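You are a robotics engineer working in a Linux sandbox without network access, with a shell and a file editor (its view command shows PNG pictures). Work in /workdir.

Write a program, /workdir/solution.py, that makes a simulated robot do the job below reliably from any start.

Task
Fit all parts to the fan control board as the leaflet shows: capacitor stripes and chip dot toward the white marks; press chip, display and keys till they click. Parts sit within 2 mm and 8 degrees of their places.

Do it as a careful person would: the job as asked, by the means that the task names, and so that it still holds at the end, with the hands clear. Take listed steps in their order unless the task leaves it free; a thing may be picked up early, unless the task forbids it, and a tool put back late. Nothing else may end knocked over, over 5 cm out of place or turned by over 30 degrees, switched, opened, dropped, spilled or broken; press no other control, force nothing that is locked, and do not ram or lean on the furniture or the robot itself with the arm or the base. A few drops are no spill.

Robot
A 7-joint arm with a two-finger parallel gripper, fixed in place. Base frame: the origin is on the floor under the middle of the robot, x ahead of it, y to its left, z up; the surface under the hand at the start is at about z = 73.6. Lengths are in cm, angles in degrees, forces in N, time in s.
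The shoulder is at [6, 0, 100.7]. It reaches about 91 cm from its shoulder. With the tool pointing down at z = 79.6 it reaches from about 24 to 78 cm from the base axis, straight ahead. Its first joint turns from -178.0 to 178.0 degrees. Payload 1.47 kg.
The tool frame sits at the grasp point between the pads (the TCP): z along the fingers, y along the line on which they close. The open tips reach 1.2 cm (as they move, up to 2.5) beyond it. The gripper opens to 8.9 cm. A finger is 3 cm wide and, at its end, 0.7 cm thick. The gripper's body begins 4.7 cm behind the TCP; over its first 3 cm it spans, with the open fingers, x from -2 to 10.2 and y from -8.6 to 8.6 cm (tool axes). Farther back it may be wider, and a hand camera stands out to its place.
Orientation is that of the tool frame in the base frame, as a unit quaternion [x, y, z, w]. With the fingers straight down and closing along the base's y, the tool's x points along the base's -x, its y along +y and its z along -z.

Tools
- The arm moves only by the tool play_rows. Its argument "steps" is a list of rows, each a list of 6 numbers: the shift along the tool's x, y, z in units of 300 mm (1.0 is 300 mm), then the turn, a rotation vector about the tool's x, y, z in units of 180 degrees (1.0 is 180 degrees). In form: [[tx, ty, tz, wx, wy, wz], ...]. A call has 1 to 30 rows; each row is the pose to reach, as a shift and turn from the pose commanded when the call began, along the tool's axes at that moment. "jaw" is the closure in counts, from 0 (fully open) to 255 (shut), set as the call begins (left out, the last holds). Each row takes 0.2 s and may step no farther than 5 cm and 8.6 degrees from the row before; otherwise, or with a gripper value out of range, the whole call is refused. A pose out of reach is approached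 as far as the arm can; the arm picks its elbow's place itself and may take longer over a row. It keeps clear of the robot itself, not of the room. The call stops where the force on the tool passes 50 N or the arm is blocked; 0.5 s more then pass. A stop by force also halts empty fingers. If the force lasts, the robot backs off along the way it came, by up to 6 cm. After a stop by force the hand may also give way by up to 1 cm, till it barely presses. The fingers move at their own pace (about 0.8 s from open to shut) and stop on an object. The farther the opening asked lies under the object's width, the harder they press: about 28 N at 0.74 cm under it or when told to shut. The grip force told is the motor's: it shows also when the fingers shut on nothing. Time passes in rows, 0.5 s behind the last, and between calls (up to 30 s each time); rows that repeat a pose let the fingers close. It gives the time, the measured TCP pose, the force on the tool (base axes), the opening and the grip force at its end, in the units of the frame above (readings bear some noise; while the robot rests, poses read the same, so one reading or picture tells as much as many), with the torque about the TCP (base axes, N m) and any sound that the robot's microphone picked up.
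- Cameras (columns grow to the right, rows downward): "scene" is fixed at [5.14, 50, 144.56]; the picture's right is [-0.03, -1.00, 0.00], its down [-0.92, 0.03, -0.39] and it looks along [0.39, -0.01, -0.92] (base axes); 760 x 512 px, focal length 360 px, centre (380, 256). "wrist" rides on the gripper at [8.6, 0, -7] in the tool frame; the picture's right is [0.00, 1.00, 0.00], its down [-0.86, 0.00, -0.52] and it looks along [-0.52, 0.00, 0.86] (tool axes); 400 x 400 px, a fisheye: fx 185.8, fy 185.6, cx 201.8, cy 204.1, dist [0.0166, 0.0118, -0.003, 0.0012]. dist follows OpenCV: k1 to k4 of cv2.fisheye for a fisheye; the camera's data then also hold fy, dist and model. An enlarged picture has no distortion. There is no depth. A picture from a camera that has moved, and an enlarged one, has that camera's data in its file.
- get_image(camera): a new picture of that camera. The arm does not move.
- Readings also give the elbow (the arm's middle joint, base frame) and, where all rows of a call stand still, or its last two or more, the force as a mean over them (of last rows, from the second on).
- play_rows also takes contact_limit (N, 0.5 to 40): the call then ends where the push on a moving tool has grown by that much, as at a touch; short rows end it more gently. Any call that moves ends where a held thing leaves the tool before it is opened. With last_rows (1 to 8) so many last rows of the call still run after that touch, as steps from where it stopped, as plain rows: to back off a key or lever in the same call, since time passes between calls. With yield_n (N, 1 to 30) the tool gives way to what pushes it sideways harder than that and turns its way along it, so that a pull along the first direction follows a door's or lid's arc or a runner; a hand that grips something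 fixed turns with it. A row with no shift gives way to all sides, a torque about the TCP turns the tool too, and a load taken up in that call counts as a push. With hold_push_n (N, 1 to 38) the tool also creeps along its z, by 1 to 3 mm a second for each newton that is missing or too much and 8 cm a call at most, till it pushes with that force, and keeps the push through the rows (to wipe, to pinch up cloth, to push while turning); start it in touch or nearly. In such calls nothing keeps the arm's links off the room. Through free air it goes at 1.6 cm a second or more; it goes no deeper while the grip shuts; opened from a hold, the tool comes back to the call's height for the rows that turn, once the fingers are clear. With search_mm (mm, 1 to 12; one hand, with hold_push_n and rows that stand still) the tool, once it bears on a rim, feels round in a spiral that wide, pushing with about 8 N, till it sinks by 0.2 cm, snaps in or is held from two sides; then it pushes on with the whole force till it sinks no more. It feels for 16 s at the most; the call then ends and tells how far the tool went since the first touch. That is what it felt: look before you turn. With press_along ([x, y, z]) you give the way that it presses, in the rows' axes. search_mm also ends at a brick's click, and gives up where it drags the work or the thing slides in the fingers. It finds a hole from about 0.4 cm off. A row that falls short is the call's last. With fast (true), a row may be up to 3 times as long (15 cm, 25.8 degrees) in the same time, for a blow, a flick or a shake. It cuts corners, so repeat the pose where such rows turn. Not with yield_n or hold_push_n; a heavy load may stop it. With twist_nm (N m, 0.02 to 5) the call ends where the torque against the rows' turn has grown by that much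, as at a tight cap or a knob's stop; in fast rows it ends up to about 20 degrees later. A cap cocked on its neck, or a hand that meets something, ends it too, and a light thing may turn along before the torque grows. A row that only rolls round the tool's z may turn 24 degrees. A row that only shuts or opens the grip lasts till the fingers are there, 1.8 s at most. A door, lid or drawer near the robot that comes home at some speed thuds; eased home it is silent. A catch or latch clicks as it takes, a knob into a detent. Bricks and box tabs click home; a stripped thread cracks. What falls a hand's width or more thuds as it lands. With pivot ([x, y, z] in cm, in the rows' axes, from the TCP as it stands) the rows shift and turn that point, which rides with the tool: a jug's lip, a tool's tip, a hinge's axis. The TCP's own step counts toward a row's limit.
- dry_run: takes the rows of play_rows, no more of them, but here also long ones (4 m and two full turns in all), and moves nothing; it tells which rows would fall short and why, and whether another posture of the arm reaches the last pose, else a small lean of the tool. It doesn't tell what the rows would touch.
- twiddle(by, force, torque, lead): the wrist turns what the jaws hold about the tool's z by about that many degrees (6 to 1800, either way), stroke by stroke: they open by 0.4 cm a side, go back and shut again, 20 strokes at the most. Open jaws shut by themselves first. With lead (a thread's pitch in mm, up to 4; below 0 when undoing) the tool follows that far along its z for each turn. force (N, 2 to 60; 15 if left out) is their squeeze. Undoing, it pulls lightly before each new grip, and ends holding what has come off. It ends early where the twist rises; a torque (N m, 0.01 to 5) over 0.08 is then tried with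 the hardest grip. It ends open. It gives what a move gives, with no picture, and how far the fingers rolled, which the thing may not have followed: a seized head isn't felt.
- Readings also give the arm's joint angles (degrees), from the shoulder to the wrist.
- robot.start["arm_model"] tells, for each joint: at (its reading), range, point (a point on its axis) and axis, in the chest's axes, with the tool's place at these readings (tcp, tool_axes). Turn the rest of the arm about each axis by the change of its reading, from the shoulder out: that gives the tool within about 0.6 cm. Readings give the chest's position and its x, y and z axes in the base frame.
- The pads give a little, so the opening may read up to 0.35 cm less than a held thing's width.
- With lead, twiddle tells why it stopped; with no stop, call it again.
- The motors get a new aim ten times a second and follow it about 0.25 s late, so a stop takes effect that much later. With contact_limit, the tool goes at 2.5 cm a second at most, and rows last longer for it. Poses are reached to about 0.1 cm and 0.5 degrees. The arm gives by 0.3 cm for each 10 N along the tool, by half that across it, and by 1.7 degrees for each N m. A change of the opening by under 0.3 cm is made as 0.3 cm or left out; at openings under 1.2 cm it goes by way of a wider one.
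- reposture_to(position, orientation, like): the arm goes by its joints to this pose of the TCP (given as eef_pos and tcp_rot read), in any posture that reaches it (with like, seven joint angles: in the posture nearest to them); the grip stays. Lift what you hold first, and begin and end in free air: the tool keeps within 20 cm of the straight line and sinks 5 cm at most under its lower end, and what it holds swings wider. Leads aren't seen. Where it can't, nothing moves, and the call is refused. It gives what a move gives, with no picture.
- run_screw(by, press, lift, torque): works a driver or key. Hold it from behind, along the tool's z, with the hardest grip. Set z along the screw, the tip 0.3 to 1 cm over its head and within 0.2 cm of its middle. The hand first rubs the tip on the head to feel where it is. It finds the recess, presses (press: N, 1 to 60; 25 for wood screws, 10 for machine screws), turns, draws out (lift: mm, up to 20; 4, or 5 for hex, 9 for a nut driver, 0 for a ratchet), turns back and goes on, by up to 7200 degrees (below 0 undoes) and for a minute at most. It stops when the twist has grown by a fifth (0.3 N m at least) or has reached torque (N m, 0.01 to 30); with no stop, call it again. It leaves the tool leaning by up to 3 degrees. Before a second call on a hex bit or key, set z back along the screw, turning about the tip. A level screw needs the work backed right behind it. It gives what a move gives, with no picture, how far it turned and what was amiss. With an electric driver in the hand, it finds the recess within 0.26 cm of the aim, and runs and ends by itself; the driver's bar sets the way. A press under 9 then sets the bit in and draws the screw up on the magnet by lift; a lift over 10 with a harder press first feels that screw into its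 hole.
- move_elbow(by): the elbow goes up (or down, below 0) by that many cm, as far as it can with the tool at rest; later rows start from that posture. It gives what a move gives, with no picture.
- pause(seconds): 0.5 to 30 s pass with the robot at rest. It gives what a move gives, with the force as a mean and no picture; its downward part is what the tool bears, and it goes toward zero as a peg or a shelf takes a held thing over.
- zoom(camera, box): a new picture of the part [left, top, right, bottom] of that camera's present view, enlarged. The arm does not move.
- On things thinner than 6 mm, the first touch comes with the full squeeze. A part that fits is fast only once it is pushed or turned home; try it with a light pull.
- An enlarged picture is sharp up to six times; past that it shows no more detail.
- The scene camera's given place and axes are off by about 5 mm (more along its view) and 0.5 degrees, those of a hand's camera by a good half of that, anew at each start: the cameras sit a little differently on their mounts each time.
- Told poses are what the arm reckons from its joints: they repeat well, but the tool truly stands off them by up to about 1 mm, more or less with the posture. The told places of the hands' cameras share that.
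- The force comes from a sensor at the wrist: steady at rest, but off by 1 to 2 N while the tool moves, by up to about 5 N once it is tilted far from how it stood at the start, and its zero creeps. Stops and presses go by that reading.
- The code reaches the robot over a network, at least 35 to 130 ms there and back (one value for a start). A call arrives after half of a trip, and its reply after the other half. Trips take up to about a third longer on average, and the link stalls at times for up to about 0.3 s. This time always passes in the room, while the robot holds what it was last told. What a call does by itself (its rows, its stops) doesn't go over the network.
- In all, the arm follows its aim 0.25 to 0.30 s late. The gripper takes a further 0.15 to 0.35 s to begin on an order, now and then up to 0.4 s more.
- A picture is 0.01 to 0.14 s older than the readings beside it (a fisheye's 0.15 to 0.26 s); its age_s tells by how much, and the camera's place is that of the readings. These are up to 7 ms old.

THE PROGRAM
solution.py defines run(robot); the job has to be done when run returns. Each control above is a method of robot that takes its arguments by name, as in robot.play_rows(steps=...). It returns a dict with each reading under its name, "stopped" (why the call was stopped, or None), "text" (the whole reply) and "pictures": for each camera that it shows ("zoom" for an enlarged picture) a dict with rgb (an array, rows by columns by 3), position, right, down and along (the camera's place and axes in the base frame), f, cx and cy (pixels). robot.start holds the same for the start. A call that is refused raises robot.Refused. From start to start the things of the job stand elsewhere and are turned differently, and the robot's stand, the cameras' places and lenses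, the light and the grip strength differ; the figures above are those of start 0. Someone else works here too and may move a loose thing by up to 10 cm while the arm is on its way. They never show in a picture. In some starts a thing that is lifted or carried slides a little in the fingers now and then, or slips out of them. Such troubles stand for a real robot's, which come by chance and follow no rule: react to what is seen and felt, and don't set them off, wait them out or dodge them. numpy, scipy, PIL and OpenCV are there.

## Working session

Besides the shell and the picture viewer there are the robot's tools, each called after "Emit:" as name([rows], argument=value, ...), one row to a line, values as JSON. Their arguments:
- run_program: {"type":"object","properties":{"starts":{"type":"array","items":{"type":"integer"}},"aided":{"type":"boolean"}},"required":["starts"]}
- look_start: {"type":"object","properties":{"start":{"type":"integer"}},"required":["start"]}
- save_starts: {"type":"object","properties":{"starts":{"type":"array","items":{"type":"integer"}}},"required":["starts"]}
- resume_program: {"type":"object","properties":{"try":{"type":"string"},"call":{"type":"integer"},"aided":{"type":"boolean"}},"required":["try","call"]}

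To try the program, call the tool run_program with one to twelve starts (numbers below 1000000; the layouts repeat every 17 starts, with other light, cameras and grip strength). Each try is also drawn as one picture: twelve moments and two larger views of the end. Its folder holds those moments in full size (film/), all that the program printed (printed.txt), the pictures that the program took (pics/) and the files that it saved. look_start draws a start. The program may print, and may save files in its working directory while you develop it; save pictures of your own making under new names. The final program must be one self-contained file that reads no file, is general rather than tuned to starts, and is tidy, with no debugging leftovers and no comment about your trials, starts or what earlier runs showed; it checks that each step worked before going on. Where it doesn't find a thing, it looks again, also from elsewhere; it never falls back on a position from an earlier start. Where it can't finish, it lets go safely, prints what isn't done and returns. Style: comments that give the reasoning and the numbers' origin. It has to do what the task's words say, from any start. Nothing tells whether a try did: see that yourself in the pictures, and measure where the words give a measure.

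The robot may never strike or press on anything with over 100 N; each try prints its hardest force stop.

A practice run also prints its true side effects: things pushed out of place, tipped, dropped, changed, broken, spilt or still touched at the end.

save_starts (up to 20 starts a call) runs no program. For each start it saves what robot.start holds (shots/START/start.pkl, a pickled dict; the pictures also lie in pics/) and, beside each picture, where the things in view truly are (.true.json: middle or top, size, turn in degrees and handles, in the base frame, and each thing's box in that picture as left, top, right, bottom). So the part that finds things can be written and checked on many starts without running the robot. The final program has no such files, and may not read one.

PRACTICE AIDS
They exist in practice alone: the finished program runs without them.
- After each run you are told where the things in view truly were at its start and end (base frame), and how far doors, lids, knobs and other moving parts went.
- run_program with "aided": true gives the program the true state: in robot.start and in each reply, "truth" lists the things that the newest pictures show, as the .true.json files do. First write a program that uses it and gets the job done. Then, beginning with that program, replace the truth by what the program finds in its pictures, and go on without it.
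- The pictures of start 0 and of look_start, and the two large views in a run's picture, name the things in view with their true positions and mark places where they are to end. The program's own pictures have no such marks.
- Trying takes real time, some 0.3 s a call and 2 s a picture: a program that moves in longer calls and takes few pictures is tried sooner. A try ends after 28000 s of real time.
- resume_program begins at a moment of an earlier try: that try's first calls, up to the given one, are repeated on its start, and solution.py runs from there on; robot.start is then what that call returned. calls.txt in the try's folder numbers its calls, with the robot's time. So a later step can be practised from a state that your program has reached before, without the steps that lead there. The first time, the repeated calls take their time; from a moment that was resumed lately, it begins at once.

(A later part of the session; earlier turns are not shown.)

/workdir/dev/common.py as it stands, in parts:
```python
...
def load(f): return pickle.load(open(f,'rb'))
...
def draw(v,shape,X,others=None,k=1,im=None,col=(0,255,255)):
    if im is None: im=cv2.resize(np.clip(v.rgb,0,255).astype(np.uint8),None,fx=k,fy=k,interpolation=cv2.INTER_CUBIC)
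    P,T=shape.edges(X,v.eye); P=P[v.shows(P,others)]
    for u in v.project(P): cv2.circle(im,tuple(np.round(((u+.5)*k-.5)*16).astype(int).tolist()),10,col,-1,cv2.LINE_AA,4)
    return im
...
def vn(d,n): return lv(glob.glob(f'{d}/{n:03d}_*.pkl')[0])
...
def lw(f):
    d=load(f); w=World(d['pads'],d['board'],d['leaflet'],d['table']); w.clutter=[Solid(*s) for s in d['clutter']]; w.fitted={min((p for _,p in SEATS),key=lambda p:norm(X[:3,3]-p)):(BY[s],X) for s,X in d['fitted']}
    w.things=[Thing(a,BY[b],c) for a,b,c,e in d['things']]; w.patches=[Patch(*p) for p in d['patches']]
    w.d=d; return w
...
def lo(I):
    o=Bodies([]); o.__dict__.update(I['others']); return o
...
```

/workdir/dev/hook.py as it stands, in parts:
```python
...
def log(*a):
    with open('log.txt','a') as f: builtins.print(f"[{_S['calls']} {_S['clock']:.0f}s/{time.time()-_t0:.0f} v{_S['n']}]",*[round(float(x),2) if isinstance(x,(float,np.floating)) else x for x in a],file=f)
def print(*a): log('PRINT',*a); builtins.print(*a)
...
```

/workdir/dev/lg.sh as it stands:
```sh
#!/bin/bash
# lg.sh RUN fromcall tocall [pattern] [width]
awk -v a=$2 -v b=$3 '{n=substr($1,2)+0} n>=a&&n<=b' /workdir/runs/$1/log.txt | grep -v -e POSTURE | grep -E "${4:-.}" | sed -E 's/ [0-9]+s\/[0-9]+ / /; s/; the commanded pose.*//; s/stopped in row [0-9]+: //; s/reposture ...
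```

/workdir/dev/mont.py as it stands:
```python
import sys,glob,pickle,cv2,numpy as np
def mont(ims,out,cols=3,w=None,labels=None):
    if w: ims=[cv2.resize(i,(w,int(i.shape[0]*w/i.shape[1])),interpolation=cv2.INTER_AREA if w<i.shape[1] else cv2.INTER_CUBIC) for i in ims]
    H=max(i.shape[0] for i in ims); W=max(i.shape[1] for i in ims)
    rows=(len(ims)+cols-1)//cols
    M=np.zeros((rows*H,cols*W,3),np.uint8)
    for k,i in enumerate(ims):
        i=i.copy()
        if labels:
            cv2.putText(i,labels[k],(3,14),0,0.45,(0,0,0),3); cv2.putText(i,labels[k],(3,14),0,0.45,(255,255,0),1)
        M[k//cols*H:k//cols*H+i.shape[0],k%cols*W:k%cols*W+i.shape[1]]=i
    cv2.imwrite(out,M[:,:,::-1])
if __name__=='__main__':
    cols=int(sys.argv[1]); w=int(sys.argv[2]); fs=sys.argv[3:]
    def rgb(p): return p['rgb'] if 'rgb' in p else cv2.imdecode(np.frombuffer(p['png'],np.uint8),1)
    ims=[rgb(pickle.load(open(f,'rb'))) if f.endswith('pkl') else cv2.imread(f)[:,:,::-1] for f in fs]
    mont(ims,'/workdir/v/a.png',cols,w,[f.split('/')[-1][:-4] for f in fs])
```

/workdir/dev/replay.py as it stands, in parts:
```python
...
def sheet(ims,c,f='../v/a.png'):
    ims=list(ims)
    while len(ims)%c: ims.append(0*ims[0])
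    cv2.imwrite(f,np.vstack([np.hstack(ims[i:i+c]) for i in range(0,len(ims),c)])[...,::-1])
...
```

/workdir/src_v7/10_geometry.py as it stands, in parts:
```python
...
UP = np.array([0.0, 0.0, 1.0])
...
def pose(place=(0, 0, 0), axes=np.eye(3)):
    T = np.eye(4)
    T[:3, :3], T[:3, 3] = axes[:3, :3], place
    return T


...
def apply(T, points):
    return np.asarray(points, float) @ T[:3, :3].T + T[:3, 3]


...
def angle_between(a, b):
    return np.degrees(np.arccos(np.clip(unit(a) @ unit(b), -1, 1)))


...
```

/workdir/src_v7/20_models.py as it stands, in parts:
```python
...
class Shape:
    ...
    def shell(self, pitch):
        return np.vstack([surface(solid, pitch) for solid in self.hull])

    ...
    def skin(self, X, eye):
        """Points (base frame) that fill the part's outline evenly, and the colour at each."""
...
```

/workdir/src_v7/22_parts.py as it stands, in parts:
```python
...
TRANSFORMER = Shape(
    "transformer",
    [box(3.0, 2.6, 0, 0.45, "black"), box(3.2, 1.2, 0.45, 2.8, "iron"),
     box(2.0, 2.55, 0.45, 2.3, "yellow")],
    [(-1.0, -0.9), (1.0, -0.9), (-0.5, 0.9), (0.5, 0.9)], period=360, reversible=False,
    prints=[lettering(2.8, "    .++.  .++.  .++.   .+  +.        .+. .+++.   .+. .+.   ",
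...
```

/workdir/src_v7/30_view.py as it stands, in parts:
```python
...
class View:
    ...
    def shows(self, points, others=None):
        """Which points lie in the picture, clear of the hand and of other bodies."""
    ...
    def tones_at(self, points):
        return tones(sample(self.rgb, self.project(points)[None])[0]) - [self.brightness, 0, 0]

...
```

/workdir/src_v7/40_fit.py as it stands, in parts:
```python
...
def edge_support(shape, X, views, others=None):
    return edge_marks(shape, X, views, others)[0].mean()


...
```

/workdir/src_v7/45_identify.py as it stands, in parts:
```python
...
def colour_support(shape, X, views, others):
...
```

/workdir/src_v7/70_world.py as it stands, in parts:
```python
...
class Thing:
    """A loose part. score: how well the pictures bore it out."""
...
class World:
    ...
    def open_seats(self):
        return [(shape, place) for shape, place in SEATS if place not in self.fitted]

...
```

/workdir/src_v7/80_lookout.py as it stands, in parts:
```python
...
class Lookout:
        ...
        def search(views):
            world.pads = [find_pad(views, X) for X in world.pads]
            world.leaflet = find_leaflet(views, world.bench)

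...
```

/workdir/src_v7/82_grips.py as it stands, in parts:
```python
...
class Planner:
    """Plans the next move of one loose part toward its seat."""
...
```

```bash
cd /workdir; for s in 113 115 117 121 125; do echo "#### $s"; grep -E "plan|display|PRINT" runs/040_start$s/log.txt | awk '/=====/{n++} n<=1' | grep -E "plan|PRINT|heard" | head -14 | sed -E 's/ [0-9]+s\/[0-9]+ / /; s/  +/ /g' | cut -c1-120; done
```

```text
#### 113
[532 v235] plan r67 t0 -> seat c1.0 w1.9 lean0/0 tip[-0. 0. -0.] y[0. 1. 0.]
[747 v317] plan r61 t90 -> t90 [30.36 36.25 75.07] c4.1 w2.6 lean10/10 tip[-0.1 -0.2 0.2] y[ 0.77 0. -0.64]
[787 v326] plan r43 t90 -> seat c3.3 w2.5 lean65/25 tip[0. 0.6 0.2] y[ 1. -0. 0.]
[904 v334] PRINT display: it does not go into its holes
[946 v346] plan r43 t90 -> seat c3.5 w2.5 lean65/25 tip[0. 0.6 0.2] y[-1. -0. -0.]
[964 v348] PRINT display: stopped on the way (the held thing left the tool; the commanded pose is now the measured one)
[1220 v451] PRINT display: it is not where it was seen
[1493 v560] plan r65 t0 -> seat c1.4 w1.9 lean0/0 tip[-0. 0. 0.3] y[0. 1. 0.]
[1502 v561] PRINT display: the fingers missed it
[1952 v783] PRINT display: it is nowhere in sight
[1952 v783] PRINT GIVEUP display
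[1952 v783] plan r64 t0 -> seat c1.6 w1.4 lean0/0 tip[-0. 0. 0.] y[0. 1. 0.]
[1956 v784] PRINT chip: it is not where it was seen
[1967 v787] plan r65 t0 -> seat c1.6 w1.4 lean0/0 tip[-0. 0. 0.] y[ 0. -1. -0.]
#### 115
[278 v127] plan r47 t0 -> seat c1.1 w1.9 lean0/0 tip[-0. 0. 0.1] y[0. 1. 0.]
[394 v179] plan r33 t180 -> t90 [29.93 46.21 74.74] c2.7 w1.9 lean30/60 tip[-0.2 0. 0. ] y[-0. -1. -0.]
[432 v188] plan r52 t90 -> seat c2.5 w1.9 lean65/25 tip[-0.6 0. 0.2] y[0. 1. 0.]
[548 v196] PRINT display: it does not go into its holes
[586 v208] plan r52 t90 -> seat c3.0 w1.9 lean55/35 tip[-0.4 0. 0.5] y[-0. -1. -0.]
[701 v216] PRINT display: it does not go into its holes
[776 v237] plan r52 t90 -> t55 [29.4 46.73 74.62] c0.9 w1.9 lean20/15 tip[-0.6 0. -0.1] y[0. 1. 0.]
[805 v243] plan r53 t0 -> seat c0.9 w1.9 lean0/0 tip[-0. 0. -0.1] y[ 0. -1. -0.]
[920 v251] PRINT display: it does not go into its holes
[948 v260] plan r53 t0 -> seat c0.9 w1.9 lean5/5 tip[-0.3 0. -0. ] y[0. 1. 0.]
[1063 v268] PRINT display: it does not go into its holes
[1111 v280] PRINT GIVEUP display
[1111 v280] plan r43 t0 -> seat c2.3 w1.4 lean0/0 tip[-0. 0. 0.1] y[0. 1. 0.]
[1229 v332] plan r47 t180 -> t70 [47.76 49.71 75.23] c2.9 w1.4 lean45/65 tip[ 0.4 0. -0.6] y[0. 1. 0.]
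#### 117
[296 v135] plan r62 t0 -> seat c0.9 w1.9 lean0/0 tip[-0. 0. -0.] y[0. 1. 0.]
[398 v181] plan r54 t0 -> seat c0.9 w1.9 lean0/0 tip[-0. 0. -0.1] y[0. 1. 0.]
[512 v189] PRINT display: it does not go into its holes
[548 v199] PRINT display: the fingers missed it
[631 v243] plan r58 t0 -> seat c0.9 w1.9 lean0/0 tip[-0. 0. -0.1] y[0. 1. 0.]
[745 v251] PRINT display: it does not go into its holes
[772 v260] plan r58 t0 -> seat c0.9 w1.9 lean0/0 tip[-0. 0. -0.1] y[ 0. -1. -0.]
[886 v268] PRINT display: it does not go into its holes
[941 v283] plan r43 t0 -> seat c0.9 w1.9 lean0/0 tip[-0. 0. -0.1] y[ 0. -1. -0.]
[954 v285] PRINT display: stopped on the way (the held thing left the tool; the commanded pose is now the measured one)
[965 v288] plan r45 t0 -> seat c0.9 w1.9 lean0/0 tip[-0. 0. -0.1] y[ 0. -1. -0.]
[1007 v295] plan r59 t0 -> seat c1.5 w1.4 lean0/0 tip[-0. 0. 0.] y[0. 1. 0.]
[1132 v354] PRINT chip: no grip suits the chip
[1143 v357] PRINT chip: no grip suits the chip
#### 121
[299 v132] plan r55 t0 -> seat c0.9 w1.9 lean0/0 tip[-0. 0. -0.] y[0. 1. 0.]
[336 v140] plan r55 t180 -> t90 [35.45 21.39 76.06] c2.4 w1.9 lean30/60 tip[-0.2 0. 0.1] y[-0. -1. -0.]
[375 v149] plan r37 t90 -> seat c2.7 w1.9 lean60/30 tip[ 0.4 -0. 0.4] y[-0. -1. -0.]
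[495 v158] PRINT display: it does not go into its holes
[533 v170] plan r37 t90 -> t55 [35.16 22.05 75.94] c1.0 w1.9 lean20/15 tip[-0.6 0. -0.1] y[0. 1. 0.]
[562 v176] plan r37 t0 -> seat c0.9 w1.9 lean0/0 tip[-0. 0. -0.1] y[ 0. -1. -0.]
[604 v183] plan r51 t0 -> seat c1.5 w1.4 lean0/0 tip[-0. 0. 0.] y[0. 1. 0.]
[726 v238] plan r60 t180 -> t180 [35.38 21.79 75.31] c1.5 w3.7 lean0/0 tip[ 0. -0.3 0.3] y[-1. 0. 0.]
[764 v247] plan r37 t180 -> t180 [35.38 21.79 75.31] c1.1 w3.7 lean0/0 tip[ 0. -0.3 0.4] y[-1. 0. 0.]
[802 v256] plan r37 t180 -> t180 [35.38 21.79 75.31] c1.2 w3.7 lean0/0 tip[-0. -0.3 0.4] y[1. 0. 0.]
[840 v265] plan r37 t178 -> t178 [35.38 21.79 75.34] c1.3 w4.0 lean0/0 tip[0.3 0.8 0.4] y[-0.94 0.34 -0. ]
[878 v274] plan r37 t180 -> t180 [35.38 21.79 75.31] c1.3 w4.0 lean0/0 tip[0.3 0.8 0.4] y[ 0.94 -0.34 -0. ]
[916 v283] plan r37 t180 -> t180 [35.38 21.79 75.31] c1.3 w4.0 lean0/0 tip[ 0.1 -0.3 0.4] y[-0.94 -0.34 -0. ]
[954 v292] plan r37 t180 -> t70 [35.3 22.02 78.95] c3.0 w1.4 lean60/50 tip[-0.5 0. -0.8] y[-0. -1. -0.]
#### 125
[17 v6] PRINT Looking around: the board is not where it was seen
[310 v131] plan r45 t0 -> seat c1.0 w1.9 lean0/0 tip[-0. 0. -0.] y[0. 1. 0.]
[505 v204] plan r32 t180 -> t90 [33.26 42.18 75.07] c3.0 w1.9 lean50/40 tip[ 0. 0. -0.4] y[0. 1. 0.]
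[545 v213] plan r50 t90 -> seat c2.6 w1.9 lean65/25 tip[-0.6 0. 0.2] y[0. 1. 0.]
[664 v222] PRINT display: it does not go into its holes
[701 v234] plan r50 t90 -> seat c3.1 w1.9 lean50/40 tip[-0.5 0. 0.6] y[0. 1. 0.]
[754 v241] plan r42 t0 -> seat c1.8 w1.4 lean5/5 tip[-0.3 0. 0.2] y[0. 1. 0.]
[898 v302] plan r33 t180 -> t70 [39.93 41.54 77.96] c3.3 w1.4 lean60/50 tip[ 0.2 0. -0.9] y[-0. -1. -0.]
[930 v308] plan r54 t0 -> seat c1.6 w1.4 lean10/10 tip[-0.9 0. 0.2] y[0. 1. 0.]
[971 v315] plan r44 t0 -> seat c1.4 w1.2 lean0/0 tip[-0. 0. 0.1] y[ 0. -1. -0.]
[1152 v396] PRINT white key: no grip suits the white key
[1175 v402] PRINT white key: no grip suits the white key
[1195 v408] PRINT white key: no grip suits the white key
[1215 v414] PRINT white key: no grip suits the white key
```

```bash
cd /workdir && cat > dev/pl.sh <<'EOF'
#!/bin/bash
# pl.sh RUN name [n]: plans and troubles for a part
awk -v p="===== $2" '/=====/{on=index($0,p)>0} on' /workdir/runs/$1/log.txt | grep -E "${4:-plan|PRINT|DROP|haul}" | head -${3:-30} | sed -E 's/ [0-9]+s\/[0-9]+ / /; s/; the commanded pose.*//; s/stopped in row [0-9]+: //; s/  +/ /g; s/\[ /[/g; s/ \]/]/g; s/(^|[^0-9])0\./\1./g; s/([0-9][0-9]\.[0-9])[0-9]/\1/g; s/ capacitor//g; s/id \[([0-9]+)[^]]*\]/id \1/' | cut -c2-115
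EOF
chmod +x dev/pl.sh; dev/pl.sh 040_start116 chip; echo; dev/pl.sh 040_start115 relay; echo; dev/pl.sh 040_start118 purple; echo; dev/pl.sh 040_start115 transformer; echo;  dev/pl.sh 040_start119 choke
```

```text
502 v201] plan r49 t0 -> seat c1.6 w1.4 lean0/0 tip[-. . .] y[. -1. -.]
517 v203] DROP chip [47.0 19.4 82.0] [2.88 9.6 4.62]
538 v209] haul
538 v209] plan r49 t180 -> t180 [40.8 54.9 74.7] c1.5 w3.7 lean0/0 tip[-. .3 .4] y[-1. -. -.]
575 v218] haul
575 v218] plan r65 t180 -> t180 [40.8 54.9 74.7] c1.3 w3.7 lean0/0 tip[-. -.3 .4] y[1. . .]
612 v227] haul
612 v227] plan r65 t180 -> t180 [40.8 54.9 74.7] c1.3 w3.7 lean0/0 tip[-. -.3 .4] y[-1. . -.]
649 v236] haul
649 v236] plan r65 t180 -> t180 [40.8 54.9 74.7] c1.4 w4.0 lean0/0 tip[-.3 -.8 .4] y[-.94 .34 -.]
686 v245] haul
686 v245] plan r65 t180 -> t180 [40.8 54.9 74.7] c1.4 w4.0 lean0/0 tip[-.3 -.8 .4] y[.94 -.34 .]
723 v254] haul
723 v254] plan r65 t180 -> t180 [40.8 54.9 74.7] c1.5 w4.0 lean0/0 tip[-.3 .8 .3] y[.94 .34 .]
760 v263] haul
760 v263] plan r65 t180 -> t180 [40.8 54.9 74.7] c1.3 w3.7 lean0/0 tip[-. .6 .4] y[-1. . -.]
797 v272] haul
797 v272] plan r65 t180 -> t180 [40.8 54.9 74.7] c1.5 w4.0 lean0/0 tip[-.3 .8 .4] y[-.94 -.34 .]
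816 v275] PRINT GIVEUP chip

1665 v443] plan r48 t0 -> seat c.9 w1.6 lean0/0 tip[-. . .5] y[. 1. .]
1684 v445] DROP relay [50.1 10.7 81.1] [-8.97 .9 4.41]
1709 v454] plan r43 t0 -> seat c.8 w1.6 lean0/0 tip[.3 -. .5] y[. -1. -.]
1718 v455] PRINT relay: the fingers missed it
1742 v464] haul
1752 v465] PRINT relay: the fingers missed it
1776 v474] plan r44 t0 -> seat c1.0 w1.6 lean0/0 tip[-.3 . .5] y[. -1. -.]
1785 v475] PRINT relay: the fingers missed it
1809 v484] plan r44 t0 -> seat c1.0 w1.9 lean5/5 tip[-. -.6 .6] y[1. -. .]
1834 v489] PRINT relay: its pins are not underneath
1863 v498] haul
1892 v504] plan r52 t90 -> t0 [29.6 46.4 73.9] c2.0 w1.9 lean35/55 tip[-. -.2 .9] y[1. -. .]
1899 v505] PRINT relay: stopped on the way down (the force on the tool changed by as much as was asked
1920 v511] plan r52 t90 -> seat c5.3 w1.9 lean40/50 tip[-. -.3 1.4] y[-1. -. -.]
1929 v512] PRINT relay: the fingers missed it
1950 v518] haul
1968 v521] PRINT GIVEUP relay

1861 v700] plan r47 t0 -> seat c1.0 w1.2 lean0/0 tip[-. . .4] y[. -1. -.]
1878 v702] DROP purple [51.1 -9.76 80.6] [-13.2 -9.06 4.36]
1970 v749] haul
1970 v749] plan r43 t90 -> t90 [52.1 -37.1 73.7] c2.5 w2.6 lean20/20 tip[-.2 .6 .9] y[-.04 .17 -.98]
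2008 v758] plan r60 t90 -> t90 [52.9 -38.3 73.7] c1.4 w1.2 lean0/0 tip[.4 .1 1.] y[.16 -.99 .]
2036 v764] plan r60 t90 -> t90 [52.9 -38.3 73.7] c1.7 w1.2 lean0/0 tip[.4 .1 1.] y[.17 -.98 .]
2065 v770] plan r60 t90 -> t90 [52.9 -38.3 73.7] c1.7 w1.2 lean0/0 tip[.4 .1 1.] y[-.21 .98 -.]
2094 v776] plan r60 t90 -> t90 [52.9 -38.3 73.7] c3.1 w1.2 lean15/15 tip[. . -.2] y[.17 -.98 .]
2122 v782] plan r60 t90 -> t90 [52.9 -38.3 73.7] c3.1 w1.2 lean15/15 tip[. . -.2] y[-.21 .98 -.]
2150 v788] plan r60 t90 -> t90 [52.9 -38.3 73.7] c2.5 w1.2 lean15/15 tip[.1 . 1.3] y[-.21 .98 -.]
2179 v794] plan r60 t90 -> t90 [52.9 -38.3 73.7] c3.1 w1.2 lean20/20 tip[-.1 -. 1.9] y[.17 -.98 .]
2199 v797] PRINT GIVEUP purple

2341 v650] plan r65 t0 -> seat c.9 w2.6 lean5/5 tip[. . 1.4] y[-. -1. -.]
2357 v652] DROP transformer [60.8 24.8 83.6] [-25.1 8.12 6.96]
2953 v917] PRINT transformer: it is nowhere in sight
3245 v1037] plan r70 t86 -> t91 [65.7 23.7 74.8] c.8 w3.2 lean9/4 tip[-. -.4 1.7] y[-1. . -.]
3251 v1038] PRINT transformer: it is not where it was seen
3253 v1038] PRINT GIVEUP transformer
3253 v1038] PRINT Not fitted: display, relay, transformer

2366 v919] haul
2366 v919] plan r79 t90 -> t90 [-6.94 63.0 74.3] c1.6 w1.9 lean20/20 tip[-. -.5 1.] y[-. . 1.]
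2379 v921] DROP choke [13.5 73.9 81.0] [-34.9 11.7 4.31]
2917 v1177] PRINT choke: it is nowhere in sight
3464 v1431] PRINT choke: it is nowhere in sight
3466 v1431] PRINT GIVEUP choke
3466 v1431] PRINT GIVEUP yellow
3466 v1431] PRINT GIVEUP cooler
3466 v1431] PRINT Not fitted: buzzer, choke, yellow, cooler
```

```bash
cd /workdir/dev && cat common.py | head -60; cat > g2.py <<'EOF'
from common import *
import time
for f in sys.argv[1:]:
    D=load('../runs/'+f); w=lw('../runs/'+f); t=Thing(.6,BY[D['thing'][0]],D['thing'][1])
    place=[p for s,p in w.open_seats() if s is t.shape][0]
    print(f,'z over table',(apply(t.pose,t.shape.shell(.25))[:,2].min()-w.table[2,3]).round(3),'up',t.pose[2,:3])
    P=Planner(w,t,place,[pose()])
    for d in (0,.7,2.4):
        t0=time.time(); r=P.search(d); print(' ',d,None if r is None else (round(r[0],1),round(r[1].cost,1),None if r[2] is None else angle_between(r[2][:3,2],UP).round()),round(time.time()-t0,1))
EOF
python3 g2.py 040_start116/p0575.pk 040_start121/p0764.pk 040_start121/p0954.pk 040_start115/p1229.pk 040_start125/p0898.pk 040_start118/p2036.pk
```

```text
import sys,glob,pickle,time,os,json
os.environ["OMP_NUM_THREADS"]=os.environ["OPENBLAS_NUM_THREADS"]="1"
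sys.path.insert(0,'/workdir/dev')
from mont import mont
import numpy as np, cv2
from collections import namedtuple
from functools import cached_property, lru_cache
from itertools import product
from scipy import ndimage
from scipy.optimize import least_squares
from scipy.spatial import ConvexHull
from scipy.spatial.transform import Rotation
np.set_printoptions(precision=3,suppress=True,linewidth=160)
for _f in sorted(glob.glob('/workdir/src/*.py')): exec(compile(open(_f).read(),_f,'exec'))
def load(f): return pickle.load(open(f,'rb'))
def mkview(p,X=np.eye(4)):
    return View(p['rgb'].astype(np.float32),p,camera_pose(p)@X,Bodies([(p['T'],sum(hand_solids(p['width'])[:2],[]))]))
def draw(v,shape,X,others=None,k=1,im=None,col=(0,255,255)):
    if im is None: im=cv2.resize(np.clip(v.rgb,0,255).astype(np.uint8),None,fx=k,fy=k,interpolation=cv2.INTER_CUBIC)
    P,T=shape.edges(X,v.eye); P=P[v.shows(P,others)]
    for u in v.project(P): cv2.circle(im,tuple(np.round(((u+.5)*k-.5)*16).astype(int).tolist()),10,col,-1,cv2.LINE_AA,4)
    return im
def lv(f):
    p=load(f); p['rgb']=cv2.imdecode(np.frombuffer(p['png'],np.uint8),1)
    v=View(p['rgb']*p['gains'],p,camera_pose(p)@p['error'],Bodies([(p['T'],sum(hand_solids(p['width'])[:2],[]))])); v.n=int(os.path.basename(f)[:3]); v.tool=p['T']; return v
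def vn(d,n): return lv(glob.glob(f'{d}/{n:03d}_*.pkl')[0])
PARTS=list(dict.fromkeys(s for s,_ in SEATS)); BY={s.name:s for s in PARTS}
def lw(f):
    d=load(f); w=World(d['pads'],d['board'],d['leaflet'],d['table']); w.clutter=[Solid(*s) for s in d['clutter']]; w.fitted={min((p for _,p in SEATS),key=lambda p:norm(X[:3,3]-p)):(BY[s],X) for s,X in d['fitted']}
    w.things=[Thing(a,BY[b],c) for a,b,c,e in d['things']]; w.patches=[Patch(*p) for p in d['patches']]
    w.d=d; return w
NM={'round buzzer':BUZZER,'terminal strip':TERMINAL,'blue relay':RELAY,'small purple capacitor':PURPLE,'tall brown capacitor':BROWN,'copper choke':CHOKE,'yellow filter capacitor':YELLOW,'grey motor capacitor':GREY,'finned board cooler':COOLER,'small transformer':TRANSFORMER,'long chip':CHIP,'two-digit display':DISPLAY,'cream key cap':WHITE_KEY,'red key cap':RED_KEY}
from multiprocessing import Pool
cv2.setNumThreads(1)
def u8(a): return np.clip(a,0,255).astype(np.uint8)
def crop(v,im,c,half=2.0,k=1):
    u=(v.project(c)*k).astype(int); r=int(half*v.scale(c)*k); im=np.pad(im,((r,r),(r,r),(0,0))); return im[u[1]:u[1]+2*r,u[0]:u[0]+2*r]
def lo(I):
    o=Bodies([]); o.__dict__.update(I['others']); return o
def cases(names):
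    """(run dir, shape, pose, view numbers, truth)"""
    out=[]
    for d,k,M,rk,T,_ in load('/workdir/dev/id1.pk'):
        if M[0][1] in names and M[0][0]>.42: out.append((d,BY[M[0][1]],M[0][2],load(d+'/world.pk')['groups'][k],T))
    for f in sorted(glob.glob('../runs/*/i*.pk')):
        I=load(f)
        if I['m'][1] in names and I['m'][0]>.42: out.append((os.path.dirname(f),BY[I['m'][1]],I['m'][2],I['views'],None))
    return out
040_start116/p0575.pk z over table -0.019 up [ 0. -0. -1.]
  0 None 0.1
  0.7 None 0.1
  2.4 None 0.1
040_start121/p0764.pk z over table 0.05 up [-0.  0. -1.]
  0 None 0.1
  0.7 None 0.1
  2.4 None 0.0
040_start121/p0954.pk z over table 0.097 up [-0.  0. -1.]
  0 None 0.1
  0.7 None 0.1
  2.4 (np.float64(17.8), np.float64(3.0), np.float64(70.0)) 0.1
040_start115/p1229.pk z over table 1.452 up [ 0.  0. -1.]
  0 (np.float64(8.1), np.float64(2.9), np.float64(70.0)) 0.1
  0.7 (np.float64(10.9), np.float64(2.9), np.float64(70.0)) 0.1
  2.4 (np.float64(17.7), np.float64(2.9), np.float64(70.0)) 0.1
040_start125/p0898.pk z over table 0.019 up [-0. -0. -1.]
  0 None 0.1
  0.7 None 0.1
  2.4 (np.float64(18.3), np.float64(3.3), np.float64(70.0)) 0.1
040_start118/p2036.pk z over table -0.048 up [-0.983 -0.182  0.   ]
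  0 (np.float64(12.9), np.float64(1.7), np.float64(90.0)) 0.1
  0.7 (np.float64(15.7), np.float64(1.7), np.float64(90.0)) 0.1
  2.4 (np.float64(22.5), np.float64(1.7), np.float64(90.0)) 0.1
```

```bash
cd /workdir && dev/pl.sh 040_start115 transformer 14 "transformer|survey"; echo;  dev/pl.sh 040_start119 choke 14 "choke|survey|heard"; ls runs/040_start119 | grep -v -E "pkl|pk$"; grep -E "DROP brown" -A3 runs/040_start119/log.txt | cut -c1-150;  dev/pl.sh 040_start125 transformer 14 "plan|PRINT|DROP|heard|load"; dev/pl.sh 040_start118 terminal 14 "plan|PRINT|DROP|heard|load"
```

```text
2341 v650] ===== transformer (1.3, 3.6, 0)
2357 v652] DROP transformer [60.8 24.8 83.6] [-25.1 8.12 6.96]
2359 v652] transformer: dropped
2432 v693] survey 17 patches 12 things
2504 v716] id 713 [41.7 5.1 73.6] .13 transformer False T[25.1 26.0 -3.51] tilt 85/90 yaw -34
2589 v746] id 743 [63.5 -31.0 73.4] .07 transformer False T[7.06 61.5 -.35] tilt 85/93 yaw 61
2600 v749] id 746 [83.1 -31.4 73.4] .04 transformer True T[-15.8 62.8 -.25] tilt 85/0 yaw 49
2754 v850] survey 21 patches 12 things
2768 v857] id 850 [68.2 31.5 73.4] .23 transformer True T[.04 -. .03] tilt 85/86 yaw 0
2777 v860] id 850 [68.2 31.5 73.4] .29 transformer True T[.03 .01 .02] tilt 85/86 yaw 0
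2786 v863] id 860 [73.5 30.5 73.4] .14 transformer False T[-.93 -.85 -.53] tilt 85/139 yaw 9
2933 v911] id 908 [81.2 -23.4 73.4] .11 transformer False T[-11.7 56.5 -.] tilt 85/90 yaw -43
2944 v914] id 911 [62.2 -30.5 73.4] .05 transformer False T[6.38 61.8 -.16] tilt 85/150 yaw -145
2953 v917] PRINT transformer: it is nowhere in sight

2366 v919] ===== choke (-2.7, 3.6, 0)
2379 v921] DROP choke [13.5 73.9 81.0] [-34.9 11.7 4.31]
2381 v921] choke: dropped
2453 v962] survey 17 patches 13 things
2761 v1121] survey 23 patches 13 things
2917 v1177] PRINT choke: it is nowhere in sight
2981 v1215] survey 16 patches 13 things
3278 v1367] survey 24 patches 13 things
3464 v1431] PRINT choke: it is nowhere in sight
3466 v1431] PRINT GIVEUP choke
3466 v1431] PRINT Not fitted: buzzer, choke, yellow, cooler
calls.txt
film
film.png
log.txt
pics
printed.txt
solution.py
[2072 2777s/4029 v810] DROP brown capacitor [64.12 26.16 85.71] [34.58  9.13  8.95]
[2074 2780s/4032 v810]     play_rows heard thud, thud stopped None
[2074 2780s/4032 v810] brown capacitor: dropped
[2084 2793s/4053 v813]  id [810, 811, 812] [64.09 26.13 73.96] 0.07 white key True T-
1847 v569] plan r30 t0 -> seat c.9 w2.6 lean0/0 tip[-. . 1.3] y[. -1. -.]
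1857 v570] play_rows heard None stopped the held thing left the tool
1858 v570] pause heard thud, thud stopped None
1858 v570] PRINT transformer: it slipped out of the fingers
2741 v943] PRINT transformer: it is nowhere in sight
3614 v1311] PRINT transformer: it is nowhere in sight
3614 v1311] PRINT GIVEUP transformer
3614 v1311] PRINT Not fitted: white key, transformer
539 v211] plan r57 t0 -> seat c.8 w1.2 lean0/0 tip[-. . .5] y[. -1. -.]
555 v213] load [. .07 .] [-. . .] w 1.2 19.9 sup .72 T[-.09 .02 -.04] tilt 0/0 yaw 180
559 v213] DROP terminal strip [50.4 15.1 83.7] [10.3 -1.22 7.46]
746 v301] reposture_to heard None stopped the force on the tool passed its limit at 50 N (the readings are from af
746 v301] PRINT terminal strip: stopped on the way (the force on the tool passed its limit at 50 N (the readings a
1217 v476] plan r43 t90 -> seat c4.8 w2.4 lean65/25 tip[. 1.1 .9] y[1. -. .]
1230 v478] load [-.01 .09 .01] [. . .] w 2.4 27.6 sup .7 T[-.05 .05 -.01] tilt 90/90 yaw 0
1235 v479] load [-.02 -.03 -.06] [. -. .] w 2.4 27.2 sup .66 T[.02 .01 .05] tilt 0/0 yaw -0
1239 v481] load [. -.03 .] [-. -. .] w 2.4 27.7 sup .68 T[.05 -.03 .07] tilt 0/0 yaw -0
```

```bash
cd /workdir && dev/lg.sh 040_start118 559 790 . 150; sed -n 744,748p runs/040_start118/calls.txt | cut -c1-300; grep POSTURE runs/040_start118/log.txt | awk '{n=substr($1,2)+0} n>=730&&n<=750'; cd dev; cat > g3.py <<'EOF'
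from common import *
from replay import sheet
d='../runs/040_start115'; I=load(sorted(glob.glob(d+'/i850_*'))[-1]); ims=[]
for n in I['views'][:4]:
    v=vn(d,n); ims.append(cv2.resize(draw(v,TRANSFORMER,I['m'][2]),(300,300)))
V=[vn(d,n) for n in I['views']]; o=lo(I); print(edge_support(TRANSFORMER,I['m'][2],V,o),colour_support(TRANSFORMER,I['m'][2],V,o))
for v in V:
    P,C=TRANSFORMER.skin(I['m'][2],v.eye); s=v.shows(P,o); T=v.tones_at(P[s])
    print({c:np.median(T[C[s]==c],0).round(2).tolist() for c in set(C[s])})
for k in ('040_start119','040_start125'):
    f=sorted(glob.glob(f'../runs/{k}/film/*'))[-1]; print(f)
sheet(ims,4)
EOF
python3 g3.py | sed 's/np.str_//g' | cut -c1-200
```

```text
559 v213] DROP terminal strip [50.4 15.1 83.7] [10.3 -1.22 7.46]
561 v213] terminal strip: dropped
567 v215] board True [-.01 -.01 -.] -.02
584 v222] id [219, 220, 221] [50.4 15.0 76.1] .19 yellow True T[-15.1 12.0 -3.01] tilt 90/6 yaw 40
597 v227] board True [. .01 -.] -.02
646 v260] survey 29 patches 17 things
661 v269] id [260, 263, 266] [46.7 14.4 76.3] .4 terminal strip True T[-.09 .06 -.02] tilt 90/90 yaw -0
670 v272] id [260, 263, 266, 269, 270, 271] [46.7 14.4 76.3] .41 terminal strip True T[-.09 .07 .02] tilt 90/90 yaw -0
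670 v272] id [261, 264, 267] [49.3 15.5 76.3] .0
670 v272] id [262, 265, 268] [46.6 19.0 73.3] .0
681 v276] id [272, 274, 275] [50.3 18.8 73.1] .0
690 v279] id [276, 277, 278] [54.6 17.6 73.1] .0
699 v282] id [279, 280, 281] [46.4 -7.13 76.3] .0
712 v287] id [282, 284, 286] [46.0 12.3 76.3] .04 terminal strip True T[-.98 1.65 -.65] tilt 90/90 yaw -138
721 v290] id [287, 288, 289] [43.5 16.4 73.7] .0
735 v298] id [290, 293, 295] [40.2 7.01 73.1] .0
735 v298] id [291, 294, 296] [40.0 5.55 73.1] .0
745 v301] id [298, 299, 300] [38.8 1.93 73.1] .0
746 v301] reposture_to heard None stopped the force on the tool passed its limit at 50 N (the readings are from after the stop)
746 v301] PRINT terminal strip: stopped on the way (the force on the tool passed its limit at 50 N (the readings are from after the stop)
760 v307] id [301, 303, 305] [47.4 -10.0 73.1] .09 transformer False T[1.78 60.9 -.09] tilt 0/146 yaw 55
760 v307] id [302, 304, 306] [41.8 -8.62 73.1] .16 yellow True T[-2.16 35.9 -.27] tilt 90/90 yaw -57
770 v310] id [307, 308, 309] [74.7 32.9 73.1] .0
780 v313] id [310, 311, 312] [65.9 -23.4 73.1] .07 transformer True T[-16.4 72.4 .3] tilt 0/4 yaw 179
744 975.8 s pause
745 975.9 s zoom
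746 978.2 s reposture_to
747 980.0 s play_rows
748 981.3 s pause
[746 978s/1613 v301] POSTURE [-13.63 -40.63   0.01 166.51   0.    54.12  -0.05] [-38.8, -11.7, 20.0, 168.3, -92.8, 0.2, 119.5]
0.39685835379606926 0.4558320263472871
{'iron': [-0.1, -0.01, 0.08], 'yellow': [0.05, 0.13, -1.31], 'black': [-0.48, 0.02, -0.01]}
{'iron': [-0.0, -0.22, 0.34], 'yellow': [-0.01, -0.2, 0.31], 'black': [0.04, -0.15, 0.27]}
{'iron': [-0.58, 0.04, -0.02], 'yellow': [0.38, 0.12, -0.74], 'black': [-0.66, 0.09, -0.2]}
{'iron': [-0.11, -0.01, 0.08], 'yellow': [0.06, 0.13, -1.3], 'black': [-0.49, 0.03, -0.0]}
{'iron': [-0.11, -0.19, 0.3], 'yellow': [-0.03, 0.14, -1.61], 'black': [-0.8, 0.1, -0.19]}
{'iron': [-0.75, 0.06, -0.11], 'yellow': [0.38, 0.1, -0.55], 'black': [-0.48, 0.07, -0.21]}
../runs/040_start119/film/11_4322s.png
../runs/040_start125/film/11_4763s.png
```

View /workdir/v/a.png

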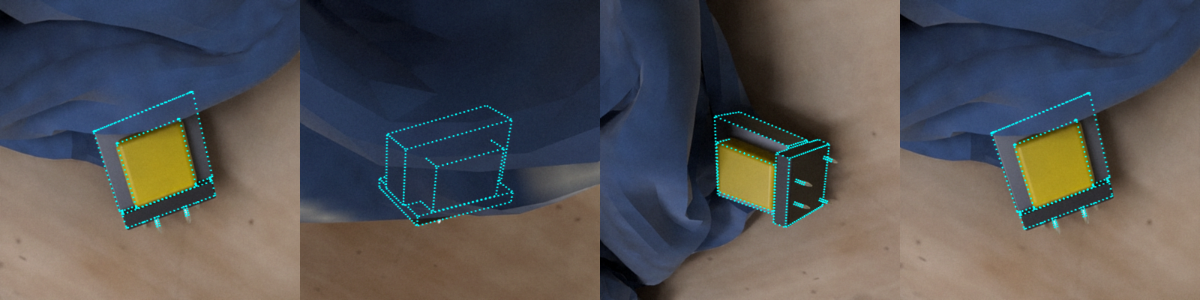

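```bash
cd /workdir && cat src/25_hand.py src/50_arm.py src/55_eyes.py; grep -n "def same_way" -A5 src/*.py; grep -n "^STAND\|^WALLS\|^TABLE" -A2 src/*.py
```

```text
# ---------------------------------------------------------------------------
# The robot's own body
# ---------------------------------------------------------------------------

# From the robot's arm model, with all joints at zero.
SHOULDER = np.array([6.0, 0.0, 100.7])
UPPER_ARM, FOREARM, WRIST = np.array([[5.25, 0, 29.3], [-7.75, 0, 34.25], [-7.6, 0, 24.65]])
LOWEST, HIGHEST = np.array([[-175, -116, -175, -3, -175, -95, -175],
                            [175, 118, 175, 181, 175, 178, 175]])
# The robot's column, and the scene camera's mast behind it, which the elbow cannot pass.
MAST = np.array([-9.0, 19.0])
STAND = pose(), [drum(14, 55, 109, None, *SHOULDER[:2]), drum(8, 55, 150, None, *MAST)]
# The wrist camera in the tool frame, as its pictures tell it.
MOUNT = pose([8.61, -0.02, -7.02], rot([0, -31.13, 0]) @ rot(UP * 90))
FULL_WIDTH = 8.87
FINGER_WIDTH, FINGER_END = 3.0, 0.7
PAD_SETBACK = 0.1  # the rubber ends this far short of the tip


def tip_reach(width):
    """How far the tips stand past the TCP; measured by touching the table."""
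    return np.interp(width, [0, 1.2, 2.4, 3.4, 4.4, FULL_WIDTH], [2.44, 2.52, 2.54, 2.5, 2.41, 1.2])


def hand_solids(width):
    """Finger ends, the rest of the gripper and the camera; measured in side views."""
    tip = tip_reach(width)
    knuckle = np.interp(width, [0, 3, FULL_WIDTH], [5.8, 6.4, 8.6]) - width / 2

    def both(thickness, low, high, length=FINGER_WIDTH):
        return [box(length, thickness, low, high, y=s * (width + thickness) / 2) for s in (-1, 1)]

    ends = both(FINGER_END, tip - 1.7, tip) + both(1.15, tip - 3.6, tip - 1.7)
    gripper = (both(2.4, tip - 5.2, tip - 3.6) + both(3.6, tip - 7, tip - 5.2)
               + both(knuckle, -9, tip - 7, 3.6)
               + [box(4, 9.6, -8, -4.7), box(7.4, 9.6, -15, -8), box(3, 3.3, -12.7, -8.7, x=-4)])
    camera = [box(2.6, 2.6, -9.4, -6.4, x=9.1), box(6, 1.6, -14, -8.6, x=6.5)]
    return ends, gripper, camera


@lru_cache(maxsize=None)
def hand_points(width):
    """Points over the finger ends and over all else, finely enough to catch a part's corner."""
    ends, gripper, camera = hand_solids(width)
    return (np.vstack([surface(s, p) for s, p in zip(ends, (0.35, 0.35, 0.6, 0.6))]),
            np.vstack([surface(s, 1.5) for s in gripper + camera]))


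def forward(joints):
    """The tool's pose, and centres and radii of balls that enclose the arm's links."""
    q = joints
    upper = turns(2, q[0]) @ turns(1, q[1]) @ turns(2, q[2])
    fore = upper @ turns(1, q[3])
    last = fore @ turns(2, q[4]) @ turns(1, q[5])
    elbow = SHOULDER + upper @ UPPER_ARM
    wrist = elbow + fore @ FOREARM
    tool = pose(wrist + last @ WRIST, last @ turns(2, q[6] + 180))
    balls = np.vstack([elbow, wrist - np.outer([0, 7, 14, 21, 28], fore[:, 2]),
                       apply(tool, np.outer([-17, -21, -25], UP))])
    return tool, balls, np.array([7, 6.5, 5.5, 5.5, 5.5, 5.5, 5.5, 4.8, 4.8])


def postures(tool, rolls):
    """The arm's postures for a tool pose, two for each angle of the last joint, and their strain.

    The last joint's angle places the wrist, its distance from the shoulder gives the
    elbow's angle, and the other joints follow in closed form.
    """
    def pitch(v):
        return np.degrees(np.arctan2(v[..., 0], v[..., 2]))

    q7 = np.repeat(rolls, 2)
    last = tool[:3, :3] @ turns(2, -q7 - 180)
    back = (SHOULDER - tool[:3, 3]) @ last + WRIST
    a, b = norm(UPPER_ARM), norm(FOREARM)
    bend = np.degrees(np.arccos(np.clip(((back ** 2).sum(1) - a * a - b * b) / (2 * a * b), -1, 1)))
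    q4 = bend + pitch(UPPER_ARM) - pitch(FOREARM)
    plain = -FOREARM - UPPER_ARM @ turns(1, q4)
    sine = -back[:, 1] / plain[:, 0]
    q5 = np.degrees(np.arcsin(np.clip(sine, -1, 1)))
    q5[1::2] = 180 - q5[1::2]
    plain[:, 0] *= np.cos(np.radians(q5))
    q6 = pitch(plain) - pitch(back)
    upper = last @ turns(1, -q6) @ turns(2, -q5) @ turns(1, -q4)
    sign = -np.sign(upper[:, 2, 0])
    q = wrap(np.c_[heading(upper[:, :, 2].T * sign), sign * angle_between(upper[:, :, 2], UP),
                   heading([-upper[:, 2, 0] * sign, upper[:, 2, 1] * sign]), q4, q5, q6, q7])
    room = np.minimum(q - LOWEST, HIGHEST - q).min(1)
    spare = norm((SHOULDER + upper @ UPPER_ARM)[:, :2] - MAST, axis=1) - 13
    # Least strain: the elbow straight above and off the mast, the wrist not flipped, no joint
    # near its stop.
    strain = (2 * np.abs(upper[:, 2, 1]) + np.abs(q[:, 2]) / 200 + (q[:, 4] / 170) ** 4
              + np.exp(-room / 8) + np.exp(-bend / 12) + 0.5 * np.exp(-spare))
    able = (np.abs(sine) < 1) & (bend > 12) & (room > 3) & (spare > 0) & (upper[:, 2, 2] > -0.2)
    return q, np.where(able & (np.abs(upper[:, 2, 1]) < 0.6), strain, np.inf)


def best_posture(tool, fine=False, like=None):
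    """like: a posture from which the arm has to get there in a straight move."""
    q, strain = postures(tool, np.arange(-171.0, 172, 2))
    if like is not None:
        strain[np.abs(q - like).max(1) > 35] = np.inf
    if fine:
        q, strain = postures(tool, q[strain.argmin(), 6] + np.linspace(-2, 2, 81))
    return q[strain.argmin()], strain.min()


def body_gap(bodies, tool, width, joints):
    """The least distance of the gripper (less its finger ends), camera and arm from the bodies."""
    _, balls, radii = forward(joints)
    return min(bodies.distance(apply(tool, hand_points(round(width, 1))[1])).min(),
               (bodies.distance(balls, 10.0) - radii).min() + 0.5)


def finger_gap(bodies, tool, width):
    return bodies.distance(apply(tool, hand_points(round(width, 1))[0])).min()


# ---------------------------------------------------------------------------
# Moving
# ---------------------------------------------------------------------------

GIVE = np.array([0.015, 0.015, 0.04])  # cm for each newton: the arm's, and downward the pads' too


class Trouble(Exception):
    """A step did not work; whoever catches this looks again and tries anew."""
    weight = 1  # toward giving a part up


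class NoWay(Trouble):
    """The arm cannot get to a pose."""


class Setback(Trouble):
    """A trouble that is not worth more than two further tries."""
    weight = 3


FAULTS = (Trouble, ValueError)  # the latter comes from a fit that has nothing to go on


def leaning(azimuth, lean=0.0, twist=0.0):
    """Tool axes that point down and outward by the lean; untwisted, the camera is outermost."""
    return turns(2, azimuth) @ turns(1, -lean) @ turns(2, twist) @ turns(0, 180)


def azimuth_of(point):
    return heading(point - SHOULDER)


class Arm:
    """The robot's controls and its newest readings."""

    def __init__(self, robot):
        self.robot = robot
        self.load = np.zeros((0, 3))  # points over the held part, in the tool frame
        self.clicked = False
        self.note(robot.start)
        self.zero = self.force  # the force read while nothing was touched
        self.given = 0 * UP     # how far a push has given way to the side

    def note(self, reply):
        """Keep a reply's readings; tells whether its call ran to the end."""
        self.tool = pose(reply["eef_pos"], Rotation.from_quat(reply["tcp_rot"]).as_matrix())
        self.joints, self.width = np.array(reply["joint angles"]), reply["width"]
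        self.grip_force = reply["grip_force"]
        self.force = np.array(reply.get("mean force", reply["wrist_force"]))
        self.stopped = reply.get("stopped")
        self.clicked |= "snap" in str(reply.get("heard"))
        self.settled = False
        return not self.stopped

    def settle(self):
        """A picture lags the readings by 0.2 s, and the arm still creeps 0.1 cm after a move."""
        if not self.settled:
            self.note(self.robot.pause(seconds=0.7))
            self.settled = True

    @property
    def tip(self):
        return apply(self.tool, UP * tip_reach(self.width))

    def shift(self, way=0 * UP, turn=0 * UP, pace=2.5, rest=2, width=None, **options):
        """A straight move in base axes, at pace cm a row; rest rows let the arm settle."""
        count = min(int(max(norm(way) / pace, norm(turn) / 5)) + 1, 30 - rest)
        shares = np.arange(1, count + 1) / count
        if "contact_limit" not in options:
            shares = np.sin(shares * np.pi / 2)
        if width is not None:
            options["jaw"] = int(np.clip(round(255 * (1 - width / FULL_WIDTH)), 0, 255))
        row = np.r_[way @ self.tool[:3, :3] / 30, turn @ self.tool[:3, :3] / 180]
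        steps = np.outer(np.r_[shares, np.ones(rest)], row).tolist()
        return self.note(self.robot.play_rows(steps=steps, **options))

    def move(self, goal, **options):
        return self.shift(goal[:3, 3] - self.tool[:3, 3], rotvec(goal @ inv(self.tool)), **options)

    def set_width(self, width):
        self.shift(width=width, rest=1)

    def touch(self, way, force=3.0):
        """Creep along the way; tells whether something was met. A stop acts 0.25 s late, which
        at 0.5 cm/s adds 4 N."""
        return not self.shift(way, pace=0.1, contact_limit=force)

    @property
    def bearing(self):
        return (self.force - self.zero)[2]

    def push(self, force, done):
        """Bears down in steps, up to a force. Left alone the arm would also push sideways, with
        some 40 % of that, which shifts the board; so it gives way to the side."""
        for _ in range(10):
            if self.bearing > force or done():
                break
            way = GIVE * [*(self.force - self.zero)[:2], -min(9, force + 3 - self.bearing)]
            self.given = self.given + way * [1, 1, 0]
            self.shift(way, pace=0.2)

    def ease(self, lift=0.0):
        """Takes the push off by the way it came, and rises."""
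        self.shift(UP * (GIVE[2] * self.bearing + lift) - self.given)
        self.given = 0 * UP

    def gap(self, bodies, joints):
        tool = forward(joints)[0]
        load = bodies.distance(apply(tool, self.load)).min() if len(self.load) else np.inf
        return min(body_gap(bodies, tool, self.width, joints),
                   finger_gap(bodies, tool, self.width), load)

    def route(self, goal, bodies, refused):
        """Postures to pass through so that turning the joints evenly keeps clear of the bodies.

        refused: pairs of postures between which the robot found no way.
        """
        first, (last, strain) = self.joints, best_posture(goal, fine=True)
        if np.isinf(strain):
            raise NoWay("the arm does not reach there")
        # On the way the hand may come a little closer to things than it is at either end.
        closest = min(self.gap(bodies, first), self.gap(bodies, last), 3.0)
        needed = closest - 0.3 * abs(closest) - 0.1
        stops = [first, last]
        for tool, joints in ((self.tool, first), (goal, last)):
            inward = -ring(azimuth_of(tool[:3, 3]))
            for way in (6 * UP, 12 * UP + 6 * inward):
                posture, strain = best_posture(pose(way) @ tool)
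                stops += [posture] * bool(np.isfinite(strain))
            # Drawn in, 30 cm over the table, the hand is free to turn any way.
            stops += [np.array([joints[0], -20, 0, 120, 0, 80, q[6]]) for q in (first, last)]
        queue, reached = [(0.0, [0])], set()
        while queue:
            cost, path = heappop(queue)
            if path[-1] in reached:
                continue
            if len(path) > 1:
                a, b = stops[path[-2]], stops[path[-1]]
                between = np.linspace(a, b, int(np.abs(b - a).max() / 2.5) + 3)[1:]
                if (any(np.abs(leg - [a, b]).max() < 3 for leg in refused)
                        or any(self.gap(bodies, q) < needed for q in between)):
                    continue
            if path[-1] == 1:
                return [stops[k] for k in path[1:]]
            reached.add(path[-1])
            for k, stop in enumerate(stops):
                heappush(queue, (cost + 100 + norm(stop - stops[path[-1]]), path + [k]))
        raise NoWay("no free way leads there")

    def turn_joints(self, joints):
        """Tells whether the arm took the posture; it may reach the same pose in another one.

        Wide swings are halved. The robot goes straight by its joints only if the tool keeps
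        near the straight line (20 cm, and 5 cm under it), and refuses to swing a load far.
        """
        goal = forward(joints)[0]
        ends = np.array([self.tool[:3, 3], goal[:3, 3]])
        way = np.array([forward(q)[0][:3, 3] for q in np.linspace(self.joints, joints, 9)])
        if (norm(way - np.linspace(*ends, 9), axis=1).max() < 17
                and way[:, 2].min() > ends[:, 2].min() - 4):
            try:
                if self.note(self.robot.reposture_to(
                        position=goal[:3, 3].tolist(), like=joints.tolist(),
                        orientation=Rotation.from_matrix(goal[:3, :3]).as_quat().tolist())):
                    return np.abs(joints - self.joints).max() < 30
                kind = Trouble if "left the tool" in self.stopped else Setback
                raise kind(f"stopped on the way ({self.stopped})")
            except self.robot.Refused:
                if np.abs(joints - self.joints).max() < 20:
                    raise
        return self.turn_joints((self.joints + joints) / 2) and self.turn_joints(joints)

    def travel(self, goal, bodies):
        """Follows a route, and plans a new one wherever the robot departs from it."""
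        refused = []
        while len(refused) < 5:
            with suppress(self.robot.Refused):
                for joints in self.route(goal, bodies, refused):
                    if not self.turn_joints(joints):
                        break
                if norm((goal - self.tool)[:3, 3]) < 1 and norm(rotvec(goal @ inv(self.tool))) < 5:
                    return
            refused.append(np.array([self.joints, joints]))
        raise NoWay("the robot finds no way there")


class Eyes:
    """The wrist camera, with its mounting error and colour cast taken out once known."""

    SHARPEST = 33  # half the side of the box that is enlarged six times

    def __init__(self, arm):
        self.arm = arm
        self.lens = arm.robot.get_image(camera="wrist")["pictures"]["wrist"]
        self.error, self.gains = pose(), np.ones(3, np.float32)

    def zoom(self, corners):
        self.arm.settle()
        corners = np.clip(np.round(corners), 0, 400).astype(int).tolist()
        picture = self.arm.robot.zoom(camera="wrist", box=corners)["pictures"]["zoom"]
        ends, gripper, _ = hand_solids(self.arm.width)
        return View(picture["rgb"] * self.gains, picture, camera_pose(picture) @ self.error,
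                    Bodies([(self.arm.tool, ends + gripper)]))

    def frames(self, tool, point):
        """Whether the camera has the point well inside its picture, above the finger tips."""
        u, v = to_pixels(self.lens, apply(inv(tool @ MOUNT), point)) - 200
        return v < 0 and np.hypot(u, v) < 155

    def look(self, point, half):
        """An enlarged view that reaches at least half (cm) to each side of a point."""
        p = apply(inv(self.arm.tool @ MOUNT @ self.error), point)
        reach = max(self.SHARPEST, self.lens["f"] * np.arctan(half / norm(p)))
        centre = np.clip(to_pixels(self.lens, p), 10, 390)
        return self.zoom(np.r_[centre - reach, centre + reach])

    def vantage(self, eye, point, bodies, twists=(0, 45, -45, 90, -90, 140, -140)):
        """A free tool pose that puts the camera at the eye with the point in view, or None."""
        for twist, lean in product(twists, (0, 15, 30, 45)):
            axes = leaning(azimuth_of(point), lean, twist)
            tool = pose(eye - axes @ MOUNT[:3, 3], axes)
            if self.frames(tool, point):
                joints, strain = best_posture(tool)
                if strain < 1.5 and self.arm.gap(bodies, joints) > 2.0:
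                    return tool
        return None
src/60_furniture.py:98:def same_way(X, known):
src/60_furniture.py-99-    """A pose, given a half turn if that makes it point as the known one does."""
src/60_furniture.py-100-    return X @ spin(180 * (X[:3, 0] @ known[:3, 0] < 0))
src/60_furniture.py-101-
src/60_furniture.py-102-
src/60_furniture.py-103-def find_furniture(views, height):
src/22_parts.py:142:TABLE = Shape("table", [box(144, 79, -3, 0, "wood")], pitch=1.5)
src/22_parts.py-143-# The table stands in a corner of the room.
src/22_parts.py:144:WALLS = [box(10, 300, -50, 150, x=76), box(300, 10, -50, 150, y=43.5)]
--
src/25_hand.py:14:STAND = pose(), [drum(14, 55, 109, None, *SHOULDER[:2]), drum(8, 55, 150, None, *MAST)]
src/25_hand.py-15-# The wrist camera in the tool frame, as its pictures tell it.
src/25_hand.py-16-MOUNT = pose([8.61, -0.02, -7.02], rot([0, -31.13, 0]) @ rot(UP * 90))
--
src/80_lookout.py:7:TABLE_HEIGHT = 73.6  # as the robot's description gives it; good to about 1 cm
src/80_lookout.py-8-BARE_SPOT = (1.3, 3.6, 0)  # the transformer's place, the last on the board to be filled
src/80_lookout.py-9-HALVES = (-6, 0, 0), (6, 0, 0)  # of the board
```

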